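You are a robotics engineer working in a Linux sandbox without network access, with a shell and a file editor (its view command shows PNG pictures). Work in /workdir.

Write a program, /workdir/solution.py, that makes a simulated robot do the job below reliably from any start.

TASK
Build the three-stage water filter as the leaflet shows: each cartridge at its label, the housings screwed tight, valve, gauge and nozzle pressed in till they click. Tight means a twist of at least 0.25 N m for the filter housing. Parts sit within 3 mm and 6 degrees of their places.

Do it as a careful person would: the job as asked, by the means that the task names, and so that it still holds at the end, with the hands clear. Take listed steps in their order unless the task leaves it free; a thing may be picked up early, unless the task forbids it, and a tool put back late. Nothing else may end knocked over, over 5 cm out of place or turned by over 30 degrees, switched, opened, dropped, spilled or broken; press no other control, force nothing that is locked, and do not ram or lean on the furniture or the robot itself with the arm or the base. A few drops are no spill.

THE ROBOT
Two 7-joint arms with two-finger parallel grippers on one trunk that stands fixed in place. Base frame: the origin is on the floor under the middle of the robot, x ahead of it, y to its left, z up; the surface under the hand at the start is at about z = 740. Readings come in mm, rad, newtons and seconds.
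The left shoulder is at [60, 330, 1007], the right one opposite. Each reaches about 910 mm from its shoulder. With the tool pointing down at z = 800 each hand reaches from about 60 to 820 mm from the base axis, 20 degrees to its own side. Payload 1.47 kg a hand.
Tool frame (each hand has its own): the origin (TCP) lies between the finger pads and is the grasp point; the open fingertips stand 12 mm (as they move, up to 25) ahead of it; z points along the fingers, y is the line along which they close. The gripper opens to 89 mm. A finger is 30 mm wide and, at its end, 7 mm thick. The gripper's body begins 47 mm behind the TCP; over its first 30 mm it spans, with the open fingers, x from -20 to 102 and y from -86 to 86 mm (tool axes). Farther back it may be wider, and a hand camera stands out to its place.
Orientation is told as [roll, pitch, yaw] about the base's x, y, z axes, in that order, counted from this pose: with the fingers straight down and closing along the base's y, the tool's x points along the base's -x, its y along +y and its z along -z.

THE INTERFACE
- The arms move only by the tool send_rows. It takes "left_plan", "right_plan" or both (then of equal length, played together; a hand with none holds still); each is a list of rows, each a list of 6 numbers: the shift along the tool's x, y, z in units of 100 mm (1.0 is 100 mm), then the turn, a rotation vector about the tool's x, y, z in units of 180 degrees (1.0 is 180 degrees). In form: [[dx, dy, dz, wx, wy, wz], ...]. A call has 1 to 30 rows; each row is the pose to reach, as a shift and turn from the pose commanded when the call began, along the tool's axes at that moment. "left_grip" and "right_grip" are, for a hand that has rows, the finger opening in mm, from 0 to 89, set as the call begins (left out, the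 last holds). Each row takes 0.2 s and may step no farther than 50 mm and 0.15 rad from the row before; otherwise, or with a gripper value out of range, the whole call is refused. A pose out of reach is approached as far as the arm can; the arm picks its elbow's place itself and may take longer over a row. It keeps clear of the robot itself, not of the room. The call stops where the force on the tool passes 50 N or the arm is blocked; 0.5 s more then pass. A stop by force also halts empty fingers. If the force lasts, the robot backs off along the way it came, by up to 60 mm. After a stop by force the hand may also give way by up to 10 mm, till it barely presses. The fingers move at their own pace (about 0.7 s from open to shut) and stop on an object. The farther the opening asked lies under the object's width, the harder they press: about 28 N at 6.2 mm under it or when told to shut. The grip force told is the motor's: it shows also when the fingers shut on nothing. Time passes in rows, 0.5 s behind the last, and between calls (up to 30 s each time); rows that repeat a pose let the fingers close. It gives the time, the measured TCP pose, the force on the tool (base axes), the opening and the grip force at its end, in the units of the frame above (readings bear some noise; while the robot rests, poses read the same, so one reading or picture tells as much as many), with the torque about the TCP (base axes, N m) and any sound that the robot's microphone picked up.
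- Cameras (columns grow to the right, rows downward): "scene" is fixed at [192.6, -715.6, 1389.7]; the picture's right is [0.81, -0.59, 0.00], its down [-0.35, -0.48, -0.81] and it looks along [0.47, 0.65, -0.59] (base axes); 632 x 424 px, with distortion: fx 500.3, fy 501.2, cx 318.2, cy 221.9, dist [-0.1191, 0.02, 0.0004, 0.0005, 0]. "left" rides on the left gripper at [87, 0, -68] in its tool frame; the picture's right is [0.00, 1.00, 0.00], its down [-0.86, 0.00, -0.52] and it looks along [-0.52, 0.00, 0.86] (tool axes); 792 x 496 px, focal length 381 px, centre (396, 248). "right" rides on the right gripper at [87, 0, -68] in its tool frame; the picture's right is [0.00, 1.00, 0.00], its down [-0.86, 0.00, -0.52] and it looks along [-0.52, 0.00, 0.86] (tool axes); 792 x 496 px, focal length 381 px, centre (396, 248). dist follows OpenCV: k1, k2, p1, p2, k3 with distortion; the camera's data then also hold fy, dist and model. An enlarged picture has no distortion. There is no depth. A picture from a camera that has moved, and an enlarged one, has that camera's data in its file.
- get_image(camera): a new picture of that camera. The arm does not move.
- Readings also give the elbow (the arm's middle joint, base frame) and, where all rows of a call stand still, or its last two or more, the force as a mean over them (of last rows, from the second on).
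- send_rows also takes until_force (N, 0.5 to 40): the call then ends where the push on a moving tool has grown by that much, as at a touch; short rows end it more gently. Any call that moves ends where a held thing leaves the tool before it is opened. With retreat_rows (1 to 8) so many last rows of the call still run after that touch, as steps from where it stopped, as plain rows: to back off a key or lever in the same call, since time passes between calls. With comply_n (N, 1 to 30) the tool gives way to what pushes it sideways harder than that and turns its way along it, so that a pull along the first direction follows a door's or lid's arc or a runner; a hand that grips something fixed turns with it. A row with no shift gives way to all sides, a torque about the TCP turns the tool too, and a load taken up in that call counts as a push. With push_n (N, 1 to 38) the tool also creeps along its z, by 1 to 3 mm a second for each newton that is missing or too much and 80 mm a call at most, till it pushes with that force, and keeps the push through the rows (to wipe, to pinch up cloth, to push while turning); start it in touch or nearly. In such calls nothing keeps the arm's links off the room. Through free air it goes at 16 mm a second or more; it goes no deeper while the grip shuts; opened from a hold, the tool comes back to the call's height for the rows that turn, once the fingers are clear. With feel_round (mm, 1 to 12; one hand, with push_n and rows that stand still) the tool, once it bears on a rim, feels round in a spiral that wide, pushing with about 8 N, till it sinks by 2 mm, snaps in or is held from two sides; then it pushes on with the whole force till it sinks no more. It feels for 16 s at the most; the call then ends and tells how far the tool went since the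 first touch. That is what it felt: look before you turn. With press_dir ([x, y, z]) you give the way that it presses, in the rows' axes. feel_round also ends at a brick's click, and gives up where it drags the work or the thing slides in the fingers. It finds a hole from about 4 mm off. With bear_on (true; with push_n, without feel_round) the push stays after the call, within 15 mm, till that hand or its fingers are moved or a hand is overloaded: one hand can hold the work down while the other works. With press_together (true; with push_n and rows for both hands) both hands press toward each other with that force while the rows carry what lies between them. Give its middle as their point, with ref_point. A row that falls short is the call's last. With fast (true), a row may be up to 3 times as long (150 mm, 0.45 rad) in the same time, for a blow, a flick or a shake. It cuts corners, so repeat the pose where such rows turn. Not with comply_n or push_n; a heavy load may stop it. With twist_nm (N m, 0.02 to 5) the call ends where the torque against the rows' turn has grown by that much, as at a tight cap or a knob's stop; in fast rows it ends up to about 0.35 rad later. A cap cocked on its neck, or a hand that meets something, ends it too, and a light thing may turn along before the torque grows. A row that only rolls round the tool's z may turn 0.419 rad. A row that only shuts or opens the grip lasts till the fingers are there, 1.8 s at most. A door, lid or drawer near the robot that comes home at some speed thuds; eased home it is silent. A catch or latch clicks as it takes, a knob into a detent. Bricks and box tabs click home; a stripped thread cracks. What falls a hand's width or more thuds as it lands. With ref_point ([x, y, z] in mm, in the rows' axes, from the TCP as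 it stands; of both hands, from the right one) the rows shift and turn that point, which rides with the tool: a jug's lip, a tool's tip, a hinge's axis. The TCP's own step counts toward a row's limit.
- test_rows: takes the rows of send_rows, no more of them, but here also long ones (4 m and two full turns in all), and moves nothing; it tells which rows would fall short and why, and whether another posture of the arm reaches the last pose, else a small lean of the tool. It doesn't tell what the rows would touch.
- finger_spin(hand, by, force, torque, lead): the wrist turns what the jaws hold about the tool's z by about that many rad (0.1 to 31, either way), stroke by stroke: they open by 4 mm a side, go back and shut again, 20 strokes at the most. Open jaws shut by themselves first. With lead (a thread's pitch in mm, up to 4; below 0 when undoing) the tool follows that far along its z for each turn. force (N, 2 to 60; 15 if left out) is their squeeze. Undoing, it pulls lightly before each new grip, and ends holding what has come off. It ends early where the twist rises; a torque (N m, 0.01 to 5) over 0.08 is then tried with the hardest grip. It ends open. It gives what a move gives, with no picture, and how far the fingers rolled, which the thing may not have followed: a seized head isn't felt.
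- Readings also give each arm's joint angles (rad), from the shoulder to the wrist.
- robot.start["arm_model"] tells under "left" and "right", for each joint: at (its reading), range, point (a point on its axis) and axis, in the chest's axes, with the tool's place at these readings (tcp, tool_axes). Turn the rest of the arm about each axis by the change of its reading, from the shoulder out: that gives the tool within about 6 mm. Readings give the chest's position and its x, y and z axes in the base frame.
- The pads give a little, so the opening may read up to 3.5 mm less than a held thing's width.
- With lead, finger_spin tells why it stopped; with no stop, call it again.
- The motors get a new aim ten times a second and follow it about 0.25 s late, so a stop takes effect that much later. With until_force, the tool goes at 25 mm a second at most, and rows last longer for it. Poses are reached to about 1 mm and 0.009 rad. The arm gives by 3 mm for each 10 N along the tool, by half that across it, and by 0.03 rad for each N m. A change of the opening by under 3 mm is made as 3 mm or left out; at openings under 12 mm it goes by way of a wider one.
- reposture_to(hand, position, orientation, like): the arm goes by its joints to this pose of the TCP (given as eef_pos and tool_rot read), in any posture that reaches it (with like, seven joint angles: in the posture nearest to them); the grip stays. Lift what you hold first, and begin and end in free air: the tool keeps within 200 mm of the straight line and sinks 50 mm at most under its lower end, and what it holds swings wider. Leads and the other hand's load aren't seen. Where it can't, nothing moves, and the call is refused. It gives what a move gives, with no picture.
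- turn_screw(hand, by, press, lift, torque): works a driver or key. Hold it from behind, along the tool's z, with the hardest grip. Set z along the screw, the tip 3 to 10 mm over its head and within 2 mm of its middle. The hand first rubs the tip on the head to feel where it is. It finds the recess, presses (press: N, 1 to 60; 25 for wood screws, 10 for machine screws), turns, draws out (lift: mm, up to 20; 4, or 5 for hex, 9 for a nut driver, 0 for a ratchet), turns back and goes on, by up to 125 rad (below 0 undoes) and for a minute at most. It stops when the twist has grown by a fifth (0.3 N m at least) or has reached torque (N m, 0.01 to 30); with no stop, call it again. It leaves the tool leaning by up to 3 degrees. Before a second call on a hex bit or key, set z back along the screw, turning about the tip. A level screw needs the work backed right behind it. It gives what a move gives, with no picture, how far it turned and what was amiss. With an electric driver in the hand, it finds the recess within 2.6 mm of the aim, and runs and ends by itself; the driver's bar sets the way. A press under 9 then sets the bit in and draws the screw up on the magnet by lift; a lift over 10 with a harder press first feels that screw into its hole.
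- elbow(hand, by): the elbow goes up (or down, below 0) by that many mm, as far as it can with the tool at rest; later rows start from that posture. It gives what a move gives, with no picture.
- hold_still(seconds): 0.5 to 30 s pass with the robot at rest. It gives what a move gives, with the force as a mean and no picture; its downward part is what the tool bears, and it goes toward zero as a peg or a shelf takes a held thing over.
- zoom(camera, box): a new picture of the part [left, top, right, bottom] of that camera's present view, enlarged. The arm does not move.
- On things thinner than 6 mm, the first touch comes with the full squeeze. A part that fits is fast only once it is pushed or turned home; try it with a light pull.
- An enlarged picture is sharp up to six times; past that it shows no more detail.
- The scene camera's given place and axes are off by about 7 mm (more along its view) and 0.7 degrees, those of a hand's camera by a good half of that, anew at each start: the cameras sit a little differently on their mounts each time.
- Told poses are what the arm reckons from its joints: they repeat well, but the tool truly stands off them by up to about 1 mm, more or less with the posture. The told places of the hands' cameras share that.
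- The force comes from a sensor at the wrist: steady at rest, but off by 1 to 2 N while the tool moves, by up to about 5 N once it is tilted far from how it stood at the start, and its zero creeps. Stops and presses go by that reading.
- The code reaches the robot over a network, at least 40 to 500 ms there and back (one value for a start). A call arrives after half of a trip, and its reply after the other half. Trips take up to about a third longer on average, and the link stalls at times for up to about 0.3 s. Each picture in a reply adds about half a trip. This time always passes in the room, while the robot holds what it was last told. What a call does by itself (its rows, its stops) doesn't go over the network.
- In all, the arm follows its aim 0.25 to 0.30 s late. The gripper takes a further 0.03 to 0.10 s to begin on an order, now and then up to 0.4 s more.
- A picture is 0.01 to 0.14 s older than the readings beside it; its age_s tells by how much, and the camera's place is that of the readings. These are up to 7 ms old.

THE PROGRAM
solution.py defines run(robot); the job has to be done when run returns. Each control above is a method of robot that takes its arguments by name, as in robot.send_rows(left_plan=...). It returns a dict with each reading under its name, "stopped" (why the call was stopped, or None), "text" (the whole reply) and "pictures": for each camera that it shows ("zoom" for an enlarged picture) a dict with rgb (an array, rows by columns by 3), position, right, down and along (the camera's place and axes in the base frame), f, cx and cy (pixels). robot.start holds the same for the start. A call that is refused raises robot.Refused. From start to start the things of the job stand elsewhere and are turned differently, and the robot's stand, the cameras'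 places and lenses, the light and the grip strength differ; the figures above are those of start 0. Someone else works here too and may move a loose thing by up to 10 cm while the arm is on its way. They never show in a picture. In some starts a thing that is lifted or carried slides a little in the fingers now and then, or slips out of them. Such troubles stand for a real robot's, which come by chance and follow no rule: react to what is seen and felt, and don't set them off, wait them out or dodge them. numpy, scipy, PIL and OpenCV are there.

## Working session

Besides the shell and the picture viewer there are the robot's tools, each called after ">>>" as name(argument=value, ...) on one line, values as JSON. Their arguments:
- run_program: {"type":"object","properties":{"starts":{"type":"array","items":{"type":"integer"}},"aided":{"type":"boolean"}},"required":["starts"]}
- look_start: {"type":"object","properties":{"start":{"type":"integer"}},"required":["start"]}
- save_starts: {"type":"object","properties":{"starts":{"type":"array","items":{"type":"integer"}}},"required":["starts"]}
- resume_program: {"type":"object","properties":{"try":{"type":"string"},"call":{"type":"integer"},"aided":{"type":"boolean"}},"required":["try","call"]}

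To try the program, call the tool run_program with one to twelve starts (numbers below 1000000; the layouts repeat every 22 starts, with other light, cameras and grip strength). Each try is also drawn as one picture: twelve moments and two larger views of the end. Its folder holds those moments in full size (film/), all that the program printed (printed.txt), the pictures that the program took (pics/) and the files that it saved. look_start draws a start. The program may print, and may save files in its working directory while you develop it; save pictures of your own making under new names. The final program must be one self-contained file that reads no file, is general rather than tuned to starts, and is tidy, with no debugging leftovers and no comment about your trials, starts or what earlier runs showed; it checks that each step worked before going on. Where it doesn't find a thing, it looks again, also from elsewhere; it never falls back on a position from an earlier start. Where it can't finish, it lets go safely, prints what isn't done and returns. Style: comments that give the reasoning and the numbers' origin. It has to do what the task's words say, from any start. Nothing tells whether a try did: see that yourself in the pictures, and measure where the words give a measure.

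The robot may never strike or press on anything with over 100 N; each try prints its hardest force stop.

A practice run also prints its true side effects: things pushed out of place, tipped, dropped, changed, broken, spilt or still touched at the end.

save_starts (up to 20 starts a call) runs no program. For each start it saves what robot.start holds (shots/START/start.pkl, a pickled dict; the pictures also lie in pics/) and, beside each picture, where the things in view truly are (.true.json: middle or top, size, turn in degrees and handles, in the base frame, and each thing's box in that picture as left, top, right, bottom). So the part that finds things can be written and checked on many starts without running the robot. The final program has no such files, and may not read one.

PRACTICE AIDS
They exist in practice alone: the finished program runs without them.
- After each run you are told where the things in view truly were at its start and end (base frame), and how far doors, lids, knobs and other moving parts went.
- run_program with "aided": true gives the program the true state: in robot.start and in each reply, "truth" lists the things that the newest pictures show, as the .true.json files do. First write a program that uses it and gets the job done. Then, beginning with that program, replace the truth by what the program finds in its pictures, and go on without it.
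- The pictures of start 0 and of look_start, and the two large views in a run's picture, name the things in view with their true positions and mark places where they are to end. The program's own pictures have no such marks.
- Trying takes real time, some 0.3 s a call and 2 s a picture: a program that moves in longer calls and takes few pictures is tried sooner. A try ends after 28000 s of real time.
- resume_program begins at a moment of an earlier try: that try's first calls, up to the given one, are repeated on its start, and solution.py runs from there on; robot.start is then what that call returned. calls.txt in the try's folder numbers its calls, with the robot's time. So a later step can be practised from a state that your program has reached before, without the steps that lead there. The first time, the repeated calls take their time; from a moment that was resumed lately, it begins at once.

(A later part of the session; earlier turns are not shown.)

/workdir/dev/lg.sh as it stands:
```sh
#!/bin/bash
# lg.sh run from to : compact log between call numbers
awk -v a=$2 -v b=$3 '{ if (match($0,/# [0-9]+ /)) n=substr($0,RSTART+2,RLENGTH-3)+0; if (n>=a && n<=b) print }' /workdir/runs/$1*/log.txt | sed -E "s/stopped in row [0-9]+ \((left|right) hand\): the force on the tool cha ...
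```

```bash
cd /workdir && dev/lg.sh 056 506 700 | cut -c1-200
```

```text
 # 509 1570s R send 1 {g: 39.78} [ 249.7 -480.4 1129.6] F [ 0.2 0.5 -0.6] w 40.0 
 # 512 1576s R send 3 [ 439.1 -141.5 840.8] F [ 0.7 0.7 -0.2] Tz -0.07 w 40.0 
 # 513 picture 0 right come_to
 gone? inlet valve True moved 0.0 err [ 29.5 -231.5 0.3] tilt 90/90 yaw -178/-17.0
Trying again, as the inlet valve seems not to be where it was.
> recover
 # 514 1578s R send 1 {g: 54.0} [ 438.9 -141.7 840.4] F [ 0.5 0.4 -0.3] Tz -0.05 w 54.1 
 # 515 1579s R send 3 [ 438.6 -141.5 901.4] F [ 0.8 0.6 -0.5] Tz -0.08 w 54.1 
 # 517 1582s R send 1 {g: 89.0} [ 438.5 -241.3 980.4] F [ 0.3 0.4 -0.7] w 88.8 
 > take_stock
 gone? inlet valve True moved 0.0 err [ 29.5 -231.5 0.3] tilt 90/90 yaw -178/-17.0
 < take_stock missing []
> take inlet valve
 > come_to inlet valve
 # 528 1608s L send 1 {g: 39.78} [ 250.3 479.7 1129.2] F [ 0.8 -0.5 -0.7] w 40.5 
 # 531 1615s L send 3 [406.7 67. 840. ] F [ 1. -0.6 -0.4] Tz 0.07 w 40.5 
 # 532 picture 5 left come_to
 < come_to left lean 40/50 cost 0.4 w 26 s 0 o 40 back 0/0 err [ 0.8 -0.8 0.4] tilt 90/90 yaw 163/-17.0
 # 533 1616s L send 1 [406.5 66.1 840.2] F [ 0.9 -0.3 -0.4] Tz 0.05 w 40.5 
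 # 534 1622s L send 28 {u: 5} [407.5 66.4 770.3] F [ 0.7 0. -0.4] w 40.5 
 # 535 1624s L send 1 {g: 0.0} [407.5 66.4 770.4] F [0.6 0.2 0.1] w 26.5 
 # 536 1626s L send 10 {u: 14} [407. 66.3 800.2] F [ 1.1 -0.1 -0.7] Tz 0.05 w 26.5 
> insert inlet valve
 # 537 1628s L send 5 [407. 66. 905.] F [ 0.7 -0.3 -1. ] w 26.5 
 # 540 1633s L send 3 [620.5 156.4 853.6] F [ 0.8 0. -0.5] Tz -0.12 w 26.5 
 # 541 picture 6 left aim
 > measure_load
 < measure_load [612.8 137.3 808.9] share 0.52 err [1.3 0.5 0.9] tilt 0/0 yaw 162/-105.0
 > mouth inlet valve
 < mouth [ 0.4 0. 46.4]
 # 542 1635s L send 1 [621.1 156.6 845. ] F [ 1. -0.2 -0.4] Tz -0.15 w 26.5 
 # 543 TEST DROP inlet valve [621.1 156.6 845. ]
 # 544 1637s L send 1 {g: 65.3} [621.1 156.6 844.9] F [ 1. -0.2 -0.4] Tz -0.15 w 65.1 
 # 545 1638s L send 3 [620.6 156.5 919.5] F [ 0.9 -0.1 -0.5] Tz -0.13 w 65.1 
> seat inlet valve
 > inspect inlet valve
 # 547 1643s L send 1 {g: 89.0} [612.8 104.9 943.9] F [ 0.9 -0.3 -0.8] w 88.8 
 > feel_in_place inlet valve inlet valve
 > set_fingers_on inlet valve
 # 555 1656s L send 1 {g: 0.0} [644.7 137.4 943.9] F [ 0.8 -0.1 -0.4] w 0.0 
 # 557 1666s L send 30 {u: 3} [612.7 137.4 874.8] F [ 0.9 -0.3 0. ] w 0.0 
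 # 558 1670s L send 20 {u: 3} [612.5 137.7 850.8] F [ 1.1 -0.3 -0.4] w 0.0 
 < set_fingers_on 22.5
 # 559 1671s L send 3 [612.1 137.7 921.2] F [ 0.8 -0.4 -0.9] w 0.0 
Trying again, as the inlet valve is not at its place.
> recover
 # 560 1672s L send 1 {g: 14.0} [612.5 137.7 920.7] F [ 1.1 -0.3 -0.5] w 14.0 
 # 561 1674s L send 5 [608.7 37.7 979.5] F [ 1. 0. -0.7] w 14.0 
 # 562 1676s L send 1 {g: 89.0} [608.6 37.7 979.6] F [ 0.8 -0.1 -0.4] w 88.3 
 > take_stock
 < take_stock missing []
> take inlet valve
 > come_to inlet valve
 # 572 1699s L send 1 {g: 39.78} [608.9 237.5 980.1] F [ 1.1 -0.3 -0.5] w 39.1 
 # 575 1706s L send 3 [711.1 213.1 840.8] F [ 1.5 -0.5 0. ] Tz -0.15 w 39.1 
 # 576 picture 14 left come_to
 < come_to left lean 30/60 cost 0.5 w 26 s 0 o 40 back 0/0 err [-0. 0.2 0.4] tilt 90/90 yaw -18/162.0
 # 577 1708s L send 1 [709. 213.5 840.2] F [ 1. -0.3 -0.4] Tz -0.11 w 39.1 
 # 578 1714s L send 28 {u: 5} [709.9 213.9 770.6] F [ 0.9 -0.1 -0.4] Tz -0.09 w 39.1 
 # 579 1715s L send 1 {g: 0.0} [709.8 213.9 770.5] F [ 0.9 -0.1 -0.5] Tz -0.09 w 26.5 
 # 580 1718s L send 10 {u: 14} [709.9 213.7 800.7] F [ 1.1 -0.1 -0.9] Tz -0.12 w 26.5 
> insert inlet valve
 # 581 1720s L send 5 [709.3 213.4 904.4] F [ 1. 0. -0.8] Tz -0.1 w 26.5 
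 # 584 1726s L send 3 [621.3 156.6 853.6] F [ 1.2 -0.1 -0.3] Tz -0.18 w 26.5 
 # 585 picture 15 left aim
 > measure_load
 < measure_load [612.7 136.3 809.4] share 0.54 err [1. 0.3 0.3] tilt 1/1 yaw 161/-106.0
 > mouth inlet valve
 < mouth [-0.3 0.2 46.1]
 # 586 1728s L send 1 [621.3 158.3 844.7] F [ 1.7 -0.4 -0.2] Tz -0.23 w 26.5 
 > lower
 # 587 1732s L send 16 {u: 3.5} [621.8 158.8 827. ] F [ 1.1 -0.2 0.6] Tz -0.14 w 26.5 TOUCH
 # 588 1733s L send 2 {u: 3.5} [621.8 158.8 826.8] F [ 1.4 -0.3 0.2] Tz -0.16 w 26.5 TOUCH
 # 589 picture 16 left push_past_seal
 > measure_load
 < measure_load [613. 137.8 783.5] share 0.54 err [ 0.6 -0. 0.5] tilt 0/0 yaw 161/-106.0
 > press
 # 590 1735s L send 1 [621.7 158.8 826.9] F [2.5 0.5 2.4] Tz -0.13 w 26.5 
 # 591 1736s L send 1 [621.2 158.5 826.2] F [3.4 1. 6.1] Tz -0.12 w 26.5 
 # 592 1736s L send 1 [621.2 158.5 825.7] F [2.6 1.7 7.9] Tz -0.12 w 26.5 
 # 593 1737s L send 1 [622.1 158.7 824.7] F [2.9 1.9 9.9] Tz -0.18 w 26.5 
 # 594 1738s L send 1 [621.2 157.9 821.8] F [ 6.2 -0.2 6.9] w 26.5 
 # 595 1739s L send 1 [621.1 158.1 821.5] F [ 6.5 -0.2 11.4] Tz -0.06 w 26.5 
 # 596 1740s L send 1 [621.4 158. 821.5] F [ 0.6 -0.5 1.5] Tz -0.16 w 26.5 
 # 597 1741s L send 1 [621.4 158. 821.5] F [-0.4 -1. 0.6] Tz -0.22 w 26.5 
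 # 598 1742s L send 1 {g: 41.5} [621.4 158.1 821.4] F [ 1.2 -0.1 -0.4] Tz -0.18 w 41.2 
 # 599 1744s L send 7 [621.9 158. 892. ] F [ 1.1 -0.1 -0.6] Tz -0.18 w 41.2 
> seat inlet valve
 > inspect inlet valve
 # 600 1746s L send 2 [621.7 158.9 936.6] F [ 1.3 -0.1 -0.9] Tz -0.19 w 41.2 
 # 602 1750s L send 1 {g: 89.0} [612.2 105. 943.6] F [ 1.1 -0.3 -0.8] w 88.8 
 # 611 1766s L send 1 [632.4 172. 882.3] F [ 0.9 -0.4 -0.2] Tz -0.1 w 88.8 
 < inspect foot 779.0 err [1.1 0.2 1. ] tilt 1/1 yaw 164/-106.0
 # 613 1768s L send 1 {g: 26.0} [632.4 172.1 882.4] F [ 1. 0. -0.3] Tz -0.09 w 25.5 
 # 614 1769s L send 1 [631.9 171.8 897.5] F [ 1. -0.6 -0.4] Tz -0.13 w 25.5 
 # 617 1778s L send 18 {u: 5} [612.9 136.3 858.9] F [ 1.1 -0.6 -0.7] w 25.5 
 # 618 1779s L send 1 {g: 0.0} [612.9 136.4 858.8] F [ 1.1 -0.1 -0.4] w 11.5 
 # 619 1781s L send 3 [612.7 137.2 859.3] F [ 1.3 0. -0.4] w 11.5 
 > press
 # 620 1781s L send 1 [612.6 137.9 859.2] F [ 0.3 -0.3 2.5] w 11.5 
 # 621 1782s L send 1 [612.8 137.1 859.1] F [-0.8 0.2 5.7] Tz -0.05 w 11.5 
 # 622 1783s L send 1 [612.9 136.5 859.1] F [-0.1 -0.1 7.6] w 11.5 
 # 623 1784s L send 1 [613.5 136.8 858.8] F [ 0.3 -0.8 11. ] w 11.5 
 # 624 1785s L send 1 [612.8 137.9 858.4] F [ 1.5 -1.5 12.6] w 11.5 
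 # 625 1786s L send 1 [612.6 137.4 857.9] F [ 2.5 -1.2 17.1] w 11.5 
 # 626 1787s L send 1 [613.5 137.6 857.7] F [ 0.9 -0.5 21.4] Tz -0.05 w 11.5 
 # 627 1788s L send 1 [611.7 136.8 856.4] F [ 1.6 -0.6 23.7] w 11.5 
 # 628 1788s L send 1 [612.6 137.3 855.8] F [ 1.2 -1.3 27.5] w 11.5 
 # 629 1789s L send 1 [612.2 137.4 855.6] F [ 1.5 -1.3 30.3] w 11.5 
 # 630 1790s L send 1 [613. 137.6 851.6] F [ 5.4 -3.2 27.5] w 11.5 ['heard: snap']
 # 631 1791s L send 2 [612.8 137.5 851.6] F [ 1.1 -0.2 0.2] w 11.5 
 # 632 1792s L send 1 {g: 26.0} [612.8 137.5 851.4] F [ 1.1 -0.2 -0.6] w 25.5 
 # 633 1794s L send 7 [612.4 136.9 921.5] F [ 1. -0.4 -1. ] w 25.5 
 > inspect inlet valve
 # 635 1799s L send 1 {g: 89.0} [612.7 105.2 943.9] F [ 1.5 0.1 -0.4] w 88.8 
 # 644 1815s L send 1 [632.5 171.7 882.1] F [ 1.4 -0.1 -0.4] Tz -0.13 w 88.8 
 < inspect foot 772.5 err [ 0.9 -0.4 0.5] tilt 0/0 yaw -180/-90.0
== 13 pressure gauge call 645 t 1815 cpu 38
> take pressure gauge
 > come_to pressure gauge
 # 646 1822s L send 1 {g: 51.58} [632.6 171.8 882.4] F [ 1. -0.2 -0.5] Tz -0.11 w 52.0 
 # 647 1823s L send 1 [631.6 171.8 896.8] F [ 1.5 0. -0.7] Tz -0.13 w 52.0 
 # 650 1827s L send 3 [449.4 -9.5 845.5] F [ 1. -0.1 -0.4] w 52.0 
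 # 651 picture 25 left come_to
 < come_to left lean 32/60 cost 1.3 w 38 s 0 o 52 back 0/0 err [ 0.9 -0.3 0.8] tilt 90/90 yaw 61/-119.0
 # 652 1828s L send 1 [449.3 -9.3 845.4] F [ 1.1 0. -0.3] w 52.0 
 # 653 1834s L send 28 {u: 5} [449.5 -8.9 775.6] F [ 1. -0.1 -0.3] w 52.0 
 # 654 1835s L send 1 {g: 0.0} [449.4 -8.8 775.6] F [1.3 0.1 0. ] w 38.0 
 # 655 1838s L send 10 {u: 14} [449.6 -9.2 804.9] F [ 1.2 0.1 -0.7] w 38.0 
> insert pressure gauge
 # 656 1840s L send 5 [449.6 -9.4 910. ] F [ 1.1 0. -1.5] w 38.0 
 # 659 1847s L send 3 [678.5 153.8 857.2] F [ 0.8 0.3 -0.7] Tz -0.11 w 37.5 
 # 660 picture 26 left aim
 > measure_load
 < measure_load [672.9 138. 809.3] share 0.50 err [0.9 1.1 0.4] tilt 0/2 yaw -120/-129.0
 > mouth pressure gauge
 < mouth [ 0.7 1. 46. ]
 # 661 1849s L send 1 [678.4 153.9 847.8] F [ 0.9 -0.3 -0.7] Tz -0.14 w 37.5 
 > lower
 # 662 1853s L send 16 {u: 3.5} [678.7 153.6 829.2] F [ 1.4 0.1 -0.6] Tz -0.17 w 37.5 
 # 663 TEST DROP pressure gauge [678.7 153.6 829.3]
 # 664 1855s L send 1 {g: 76.1} [678.7 153.6 829.2] F [ 1.5 0.1 -0.2] Tz -0.19 w 75.9 
 # 665 1856s L send 5 [678.6 153.9 934.2] F [ 1.6 0.2 -0.7] Tz -0.21 w 75.9 
> seat pressure gauge
 > inspect pressure gauge
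 # 668 1862s L send 1 {g: 89.0} [604.3 137.4 929. ] F [ 1.3 0.2 -0.8] w 88.8 
 # 676 1873s L send 1 [652.3 103.1 882.5] F [ 1. 0. -0.6] w 88.8 
 < inspect foot 774.3 err [ 0.9 -0.1 1.4] tilt 1/0 yaw -123/-123.0
 # 678 1875s L send 1 {g: 52.0} [652.3 103.2 882.4] F [ 1.1 -0.2 -0.6] w 52.0 
 # 679 1876s L send 2 [653. 103. 913.2] F [ 1. 0.2 -1. ] w 52.0 
 # 681 1878s L send 1 [672.7 137.9 876. ] F [ 1.2 0.3 -0.7] w 52.0 
 # 682 1882s L send 18 {u: 5} [672.6 137.3 829.8] F [ 1.1 0.1 -0.1] w 52.0 
 # 683 1884s L send 1 {g: 32.0} [672.8 137.5 830.8] F [ 1.1 -0.1 -0.4] w 36.8 
 # 684 1885s L send 1 {g: 0.0} [672.8 137.5 830.8] F [ 1.3 -0.1 -0.7] w 36.8 
 # 685 1886s L send 5 [672.6 137.5 830.9] F [ 1.1 0.1 -0.5] w 36.8 
 # 686 1887s L send 1 {g: 52.0} [672.6 137.5 830.9] F [ 1.1 0.2 -0.4] w 51.5 
 # 687 1889s L send 7 [672. 137.9 901.1] F [ 1.3 0.1 -0.5] w 51.5 
 > inspect pressure gauge
 # 690 1894s L send 1 {g: 89.0} [604. 137.4 929.1] F [ 1. -0.2 -0.7] w 88.8 
 # 698 1904s L send 1 [653. 103.9 883. ] F [ 1.1 -0.2 -0.4] Tz 0.05 w 88.8 
 < inspect foot 774.5 err [ 1. -0.4 1.6] tilt 0/0 yaw -90/-91.0
 # 700 1906s L send 1 {g: 52.0} [652.7 103.5 882.4] F [ 1.1 -0.1 -0.4] w 51.5 
```

```bash
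cd /workdir && grep -n "TEST DROP" runs/055*/log.txt runs/056*/log.txt | cut -c1-160; grep -c snap runs/056*/log.txt; grep -n "passed its limit" runs/056*/log.txt | cut -c1-250
```

```text
runs/055_start127/log.txt:170:  # 129 TEST DROP seal ring [632.5 -51.3 824.3]
runs/055_start127/log.txt:306:  # 222 TEST DROP core tube [637.9  55.6 884.8]
runs/055_start127/log.txt:414:    # 292 TEST DROP sediment cartridge [640.1  57.4 919.9]
runs/055_start127/log.txt:504:  # 354 TEST DROP carbon cartridge [639.4 -29.7 937.7]
runs/055_start127/log.txt:540:  # 378 TEST DROP resin cartridge [ 640.2 -118.6  938.8]
runs/055_start127/log.txt:576:  # 402 TEST DROP filter housing [639.4  57.9 939.4]
runs/056_start127/log.txt:56:  # 543 TEST DROP inlet valve [621.1 156.6 845. ]
runs/056_start127/log.txt:213:    # 663 TEST DROP pressure gauge [678.7 153.6 829.3]
3
431:    # 843 2135s R send 1  [ 640.2 -198.3  845.6] F [0.4 1.8 0.4] Tz -0.02 w 8.1 stopped in row 1 (right hand): the force on the tool passed its limit at 50 N (the readings are from after the stop); the commanded pose is now the measured one ['hea
```

```bash
cd /workdir; ls; ls dev src; wc -l src/*.py; cat dev/build.py
```

```text
data
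dev
pics
runs
shots
solution.py
src
src_051
src_054
start0
v
dev:
ba.py
build.py
e1.py
e2.py
e3.py
e4.py
e5.py
e6.py
e7.py
ed.py
kin0.py
lg.sh
lib.py
lib0.py
p0.pkl
p1.pkl
pv.py
ringlib.py
sheet.py
shim.py
show.py
t1.py
t10.py
t11.py
t12.py
t13.py
t14.py
t15.py
t16.py
t17.py
t18.py
t19.py
t2.py
t20.py
t21.py
t22.py
t23.py
t24.py
t25.py
t26.py
t27.py
t28.py
t29.py
t3.py
t30.py
t31.py
t32.py
t4.py
t40.py
t41.py
t42.py
t43.py
t44.py
t45.py
t46.py
t47.py
t48.py
t49.py
t5.py
t50.py
t51.py
t52.py
t53.py
t54.py
t55.py
t56.py
t57.py
t58.py
t59.py
t6.py
t60.py
t61.py
t62.py
t63.py
t64.py
t65.py
t7.py
t8.py
t9.py
tab.py
x1.py
x2.py
x3.py
xlib.py

src:
p1_geom.py
p2_models.py
p3_kin.py
p4_vision.py
p5_arm.py
p6_plan.py
p7_job.py
   235 src/p1_geom.py
   241 src/p2_models.py
    95 src/p3_kin.py
   420 src/p4_vision.py
   188 src/p5_arm.py
   396 src/p6_plan.py
   950 src/p7_job.py
  2525 total
import sys,glob
a=dict(x.split('=') for x in sys.argv[1:] if '=' in x)
s=''.join(open(p).read() for p in sorted(glob.glob('/workdir/src/p*.py')))
if 'final' not in sys.argv:
    res=a.get('resume')
    if res and ':' in res:
        r,c=res.split(':'); res=glob.glob(f'/workdir/runs/{r}*/state{c}.pkl')[0]
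    s+=f"\nRESUME={res!r}\nUNTIL={a.get('until',99)}\nDROPS={a.get('drops',0)}\nSEED={a.get('seed',0)}\nLATE={a.get('late',0)}\n"+open('/workdir/dev/shim.py').read()
    if 'exp' in a: s+=open(f"/workdir/dev/{a['exp']}.py").read()+"\nJob.build=experiment\n"
compile(s,'solution.py','exec'); open('/workdir/solution.py','w').write(s); print(len(s.split('\n')),'lines')
```

```bash
cd /workdir; cat dev/shim.py; cat dev/lg.sh; cat dev/ed.py
```

```text
# ======================= development shim =======================
import pickle, time, sys, traceback
np.set_printoptions(precision=1, suppress=True, linewidth=200)
KINDS = {k.name: k for k in [MANIFOLD, *STOCK]}
DROPKINDS = [k.name for k in (RING, TUBE, *CARTRIDGES.values(), HOUSING, VALVE, GAUGE, NOZZLE)]
class Dev:
    calls = 0; pics = []; job = None; truth = {}; pending = None; t = 0; depth = 0
def log(*a): print('  ' * Dev.depth + ' '.join(str(x) for x in a))
def snap():
    return [(t.kind.name, t.pose.copy(), t.fitted) for t in Dev.job.things]
def flush():
    if Dev.pending is not None:
        Dev.pending['after'] = snap(); Dev.pending = None
def err(thing):
    T = Dev.truth.get(thing.kind.name) or []
    if not T: return ''
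    c = min(T, key=lambda x: np.linalg.norm(np.array(x['centre']) - thing.middle))
    return f"err {thing.middle - np.array(c['centre'])} tilt {math.degrees(tilt_of(thing.pose)):.0f}/{c['tilt']} yaw {math.degrees(yaw_of(thing.pose)):.0f}/{c['yaw']}"
class Proxy:
    def __init__(s, r):
        s._r = r; s.Refused = r.Refused; s.start = dict(r.start)
    def __getattr__(s, name):
        def f(**kw):
            flush()
            try: rep = getattr(s._r, name)(**kw)
            except s._r.Refused as e:
                Dev.calls += 1; log('#', Dev.calls, name, 'REFUSED', str(e)[:200]); raise
            Dev.calls += 1; Dev.t = rep.get('time', Dev.t)
            h = kw.get('hand') or kw.get('camera') or ('left' if 'left_plan' in kw else 'right')
            if name in ('get_image', 'zoom'):
                Dev.truth = {}
                for t in rep.get('truth') or []: Dev.truth.setdefault(t['name'], []).append(t)
                a = [a for a in Dev.job.arms if a.name == h][0]; p = dict(rep['pictures'][h if name == 'get_image' else 'zoom']); p['rgb'] = cv2.imencode('.png', p['rgb'])[1]
                Dev.pending = dict(call=Dev.calls, pic=p, arm=h, pose=a.pose.copy(), opening=a.opening, mounting=a.mounting.copy(), before=snap(), truth=rep.get('truth'), where=sys._getframe(2).f_code.co_name, load=a.load and Dev.job.things.index(a.load))
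                Dev.pics.append(Dev.pending); log('#', Dev.calls, 'picture', len(Dev.pics) - 1, h, Dev.pending['where'])
            else:
                opt = {k: (round(v, 2) if isinstance(v, float) else v) for k, v in kw.items() if k not in ('left_plan', 'right_plan', 'hand', 'position', 'orientation', 'like', 'press_dir')}
                extra = [l for l in rep['text'].split('\n') if l and not l.startswith(('stops so', 'left_', 'right_', 'chest', 'time', 'left joints', 'right joints', 'stopped'))]
                log('#', Dev.calls, f'{Dev.t:.0f}s', h[0].upper(), name[:4], len(kw.get(h + '_plan', '')) or '', opt or '', np.array(rep[h + '_eef_pos']), 'F', np.array(rep[h + '_wrist_force']), 'Tz', rep[h + '_ft_torque'][2], 'w', rep[h + '_grip_width'], (rep['stopped'] or '')[:230], extra or '')
            if DROPS and name in ('send_rows', 'reposture_to') and Dev.job:
                a = [a for a in Dev.job.arms if a.name == h][0]
                if a.load and not a.load.fitted and Dev.drops.get(a.load.kind.name) and not rep['stopped'] and (not LATE or any(f.name in ('lower', 'settle') for f in traceback.extract_stack()) and any(f.name == 'guide' for f in traceback.extract_stack())):
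                    Dev.drops[a.load.kind.name][0] -= 1
                    if Dev.drops[a.load.kind.name][0] <= 0:
                        Dev.drops[a.load.kind.name].pop(0)
                        rep = dict(s._r.send_rows(**{h + '_plan': [[0] * 6], h + '_grip': min(89, a.opening + 25)})); Dev.calls += 1
                        rep['stopped'] = 'left the tool'; log('#', Dev.calls, 'TEST DROP', a.load.kind.name, np.array(rep[h + '_eef_pos']))
            return rep
        return f
def traced(cls, name, say):
    old = cls.__dict__[name]; static = isinstance(old, staticmethod); old = old.__func__ if static else old
    def new(*a, **k):
        log('>', name, *[x.kind.name for x in a if isinstance(x, (Thing, Place))]); Dev.depth += 1
        try: r = old(*a, **k)
        finally: Dev.depth -= 1
        if say: log('<', name, say(r, *a))
        return r
    setattr(cls, name, staticmethod(new) if static else new)
def lean_of(T): return round(math.degrees(math.acos(min(1, -T[2, 2]))))
def mv(m): return m and f'{m.pick.arm.name} lean {lean_of(m.pick.tool)}/{lean_of(m.put.tool)} cost {m.cost:.1f} w {m.grip.width:.0f} s {math.degrees(m.grip.swing):.0f} o {m.pick.opening:.0f} back {m.pick.back}/{m.put.back}'
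traced(Hands, 'come_to', lambda r, s, t, p: f'{mv(r)} {err(t)}')
traced(Hands, 'cock', lambda r, s, t, *a: f'off {t.middle - s.peg_under(t) if s.peg_under(t) is not None else None} {err(t)}')
traced(Hands, 'measure_load', lambda r, s, a, v, *x: f'{a.load.pose[:3,3]} share {edge_share(a.load,[v],s.things) or 0:.2f} {err(a.load)}')
traced(Job, 'mouth', lambda r, s, p, v: f'{r[0] - p.frame[:3,3]}')
traced(Job, 'seen_at', lambda r, s, t, p, v: f'merit {r:.2f} {err(t)}')
traced(Bench, 'take_stock', lambda r, s, *a: f'missing {[k.name for k in s.missing()]}')
traced(Hands, 'set_fingers_on', lambda r, *a: f'{r[1] - TABLE:.1f}')
traced(Job, 'inspect', lambda r, s, p: f'foot {p.thing.pose[2,3]:.1f} {err(p.thing)}')
traced(Arm, 'press', None)
for c, n in ((Job, 'insert'), (Job, 'lower'), (Job, 'tighten'), (Job, 'seat'), (Job, 'recover'), (Hands, 'set_down'), (Hands, 'take'), (Job, 'prepare'), (Job, 'make_room'), (Hands, 'slide'), (Hands, 'rake'), (Job, 'feel_in_place')): traced(c, n, None)
_gone = Bench.gone
def gone(s, thing, views, *a):
    before = thing.middle; r = _gone(s, thing, views, *a); d = np.linalg.norm(thing.middle - before)
    if r or d > 1.5: log('gone?', thing.kind.name, r, f'moved {d:.1f}', err(thing))
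    return r
Bench.gone = gone
def save_state(j, tag):
    st = dict(things=snap(), table=j.table, mount=[a.mounting for a in j.arms], model=j.arms[0].robot.start['arm_model'], call=Dev.calls,
              places=[(p.kind.name, p.frame, p.entry, p.rest, p.home, j.things.index(p.thing) if p.thing in j.things else None, p.done) for p in j.places])
    pickle.dump(st, open(f'state{Dev.calls}.pkl', 'wb')); print(f'== {tag} call {Dev.calls} t {Dev.t:.0f} cpu {time.process_time():.0f}')
_persist = Job.persist
def persist(s, step, *a):
    if a and isinstance(a[0], Place) and a[0].done: return
    if s.places: save_state(s, ''.join(f' {s.places.index(p)} {p.kind.name}' for p in a if isinstance(p, Place)))
    if a and isinstance(a[0], Place) and s.places.index(a[0]) >= UNTIL: raise KeyboardInterrupt
    return _persist(s, step, *a)
Job.persist = persist
_init = Job.__init__
def init(s, robot):
    _init(s, robot); Dev.job = s
    if RESUME:
        st = pickle.load(open(RESUME, 'rb')); Dev.calls = st['call']
        for k, p, f in st['things']: t = Thing(KINDS[k], p); t.fitted = f; s.things.append(t)
        s.manifold, s.table, s.room.cruise = s.things[0], st['table'], CRUISE
        for a, m in zip(s.arms, st['mount']): a.mounting = m
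        for k, fr, e, r, h, i, d in st['places']:
            p = Place(KINDS[k], fr, e, r, h); p.thing, p.done = None if i is None else s.things[i], d; s.places.append(p)
        s.survey = lambda: None; s.lay_out = lambda v: None
        if s.places[3].done: s.prepare = lambda: None
Job.__init__ = init
_run = run
def run(robot):
    r = Proxy(robot)
    rng = np.random.default_rng(int(abs(sum(r.start['left_eef_pos'])) * 10) + SEED); Dev.drops = {}
    for k in rng.choice(len(DROPKINDS), DROPS, replace=False): Dev.drops[DROPKINDS[k]] = [int(rng.integers(1, 3) if LATE else rng.integers(2, 8))]
    if RESUME: r.start['arm_model'] = pickle.load(open(RESUME, 'rb'))['model']
    out = sys.stdout; f = open('log.txt', 'w')
    class Tee:
        def write(s, x):
            f.write(x); f.flush()
            if x.startswith(('Trying', 'Giving', 'Not ', 'Traceback', 'END')): out.write(f'[{Dev.calls}] ' + x + '\n')
        def flush(s): pass
    sys.stdout = Tee()
    try: _run(r)
    except KeyboardInterrupt: pass
    except Exception: print(traceback.format_exc())
    finally:
        print(f'END calls {Dev.calls} t {Dev.t:.0f} cpu {time.process_time():.0f} pics {len(Dev.pics)}'); sys.stdout = out; flush(); pickle.dump(Dev.pics, open('pics.pkl', 'wb'))
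#!/bin/bash
# lg.sh run from to : compact log between call numbers
awk -v a=$2 -v b=$3 '{ if (match($0,/# [0-9]+ /)) n=substr($0,RSTART+2,RLENGTH-3)+0; if (n>=a && n<=b) print }' /workdir/runs/$1*/log.txt | sed -E "s/stopped in row [0-9]+ \((left|right) hand\): the force on the tool changed.*/TOUCH/; s/; the commanded pose.*//; s/'until_force'/u/; s/'(left|right)_grip'/g/; s/ +/ /g; s/ Tz -?0\.0[0-4]? / /" | grep -v -E "${4:-repo|pictures_from}" | cut -c1-260
def sub(path, a, b):
    s=open(path).read(); assert s.count(a)==1, (path, a, s.count(a)); open(path,'w').write(s.replace(a,b))
def cut(path, a, b, new):
    s=open(path).read(); assert s.count(a)==1, (path,a,s.count(a)); i=s.index(a); j=s.index(b,i); open(path,'w').write(s[:i]+new+s[j:])
P1,P2,P3,P4,P5,P6,P7=['/workdir/src/'+n+'.py' for n in 'p1_geom p2_models p3_kin p4_vision p5_arm p6_plan p7_job'.split()]
```

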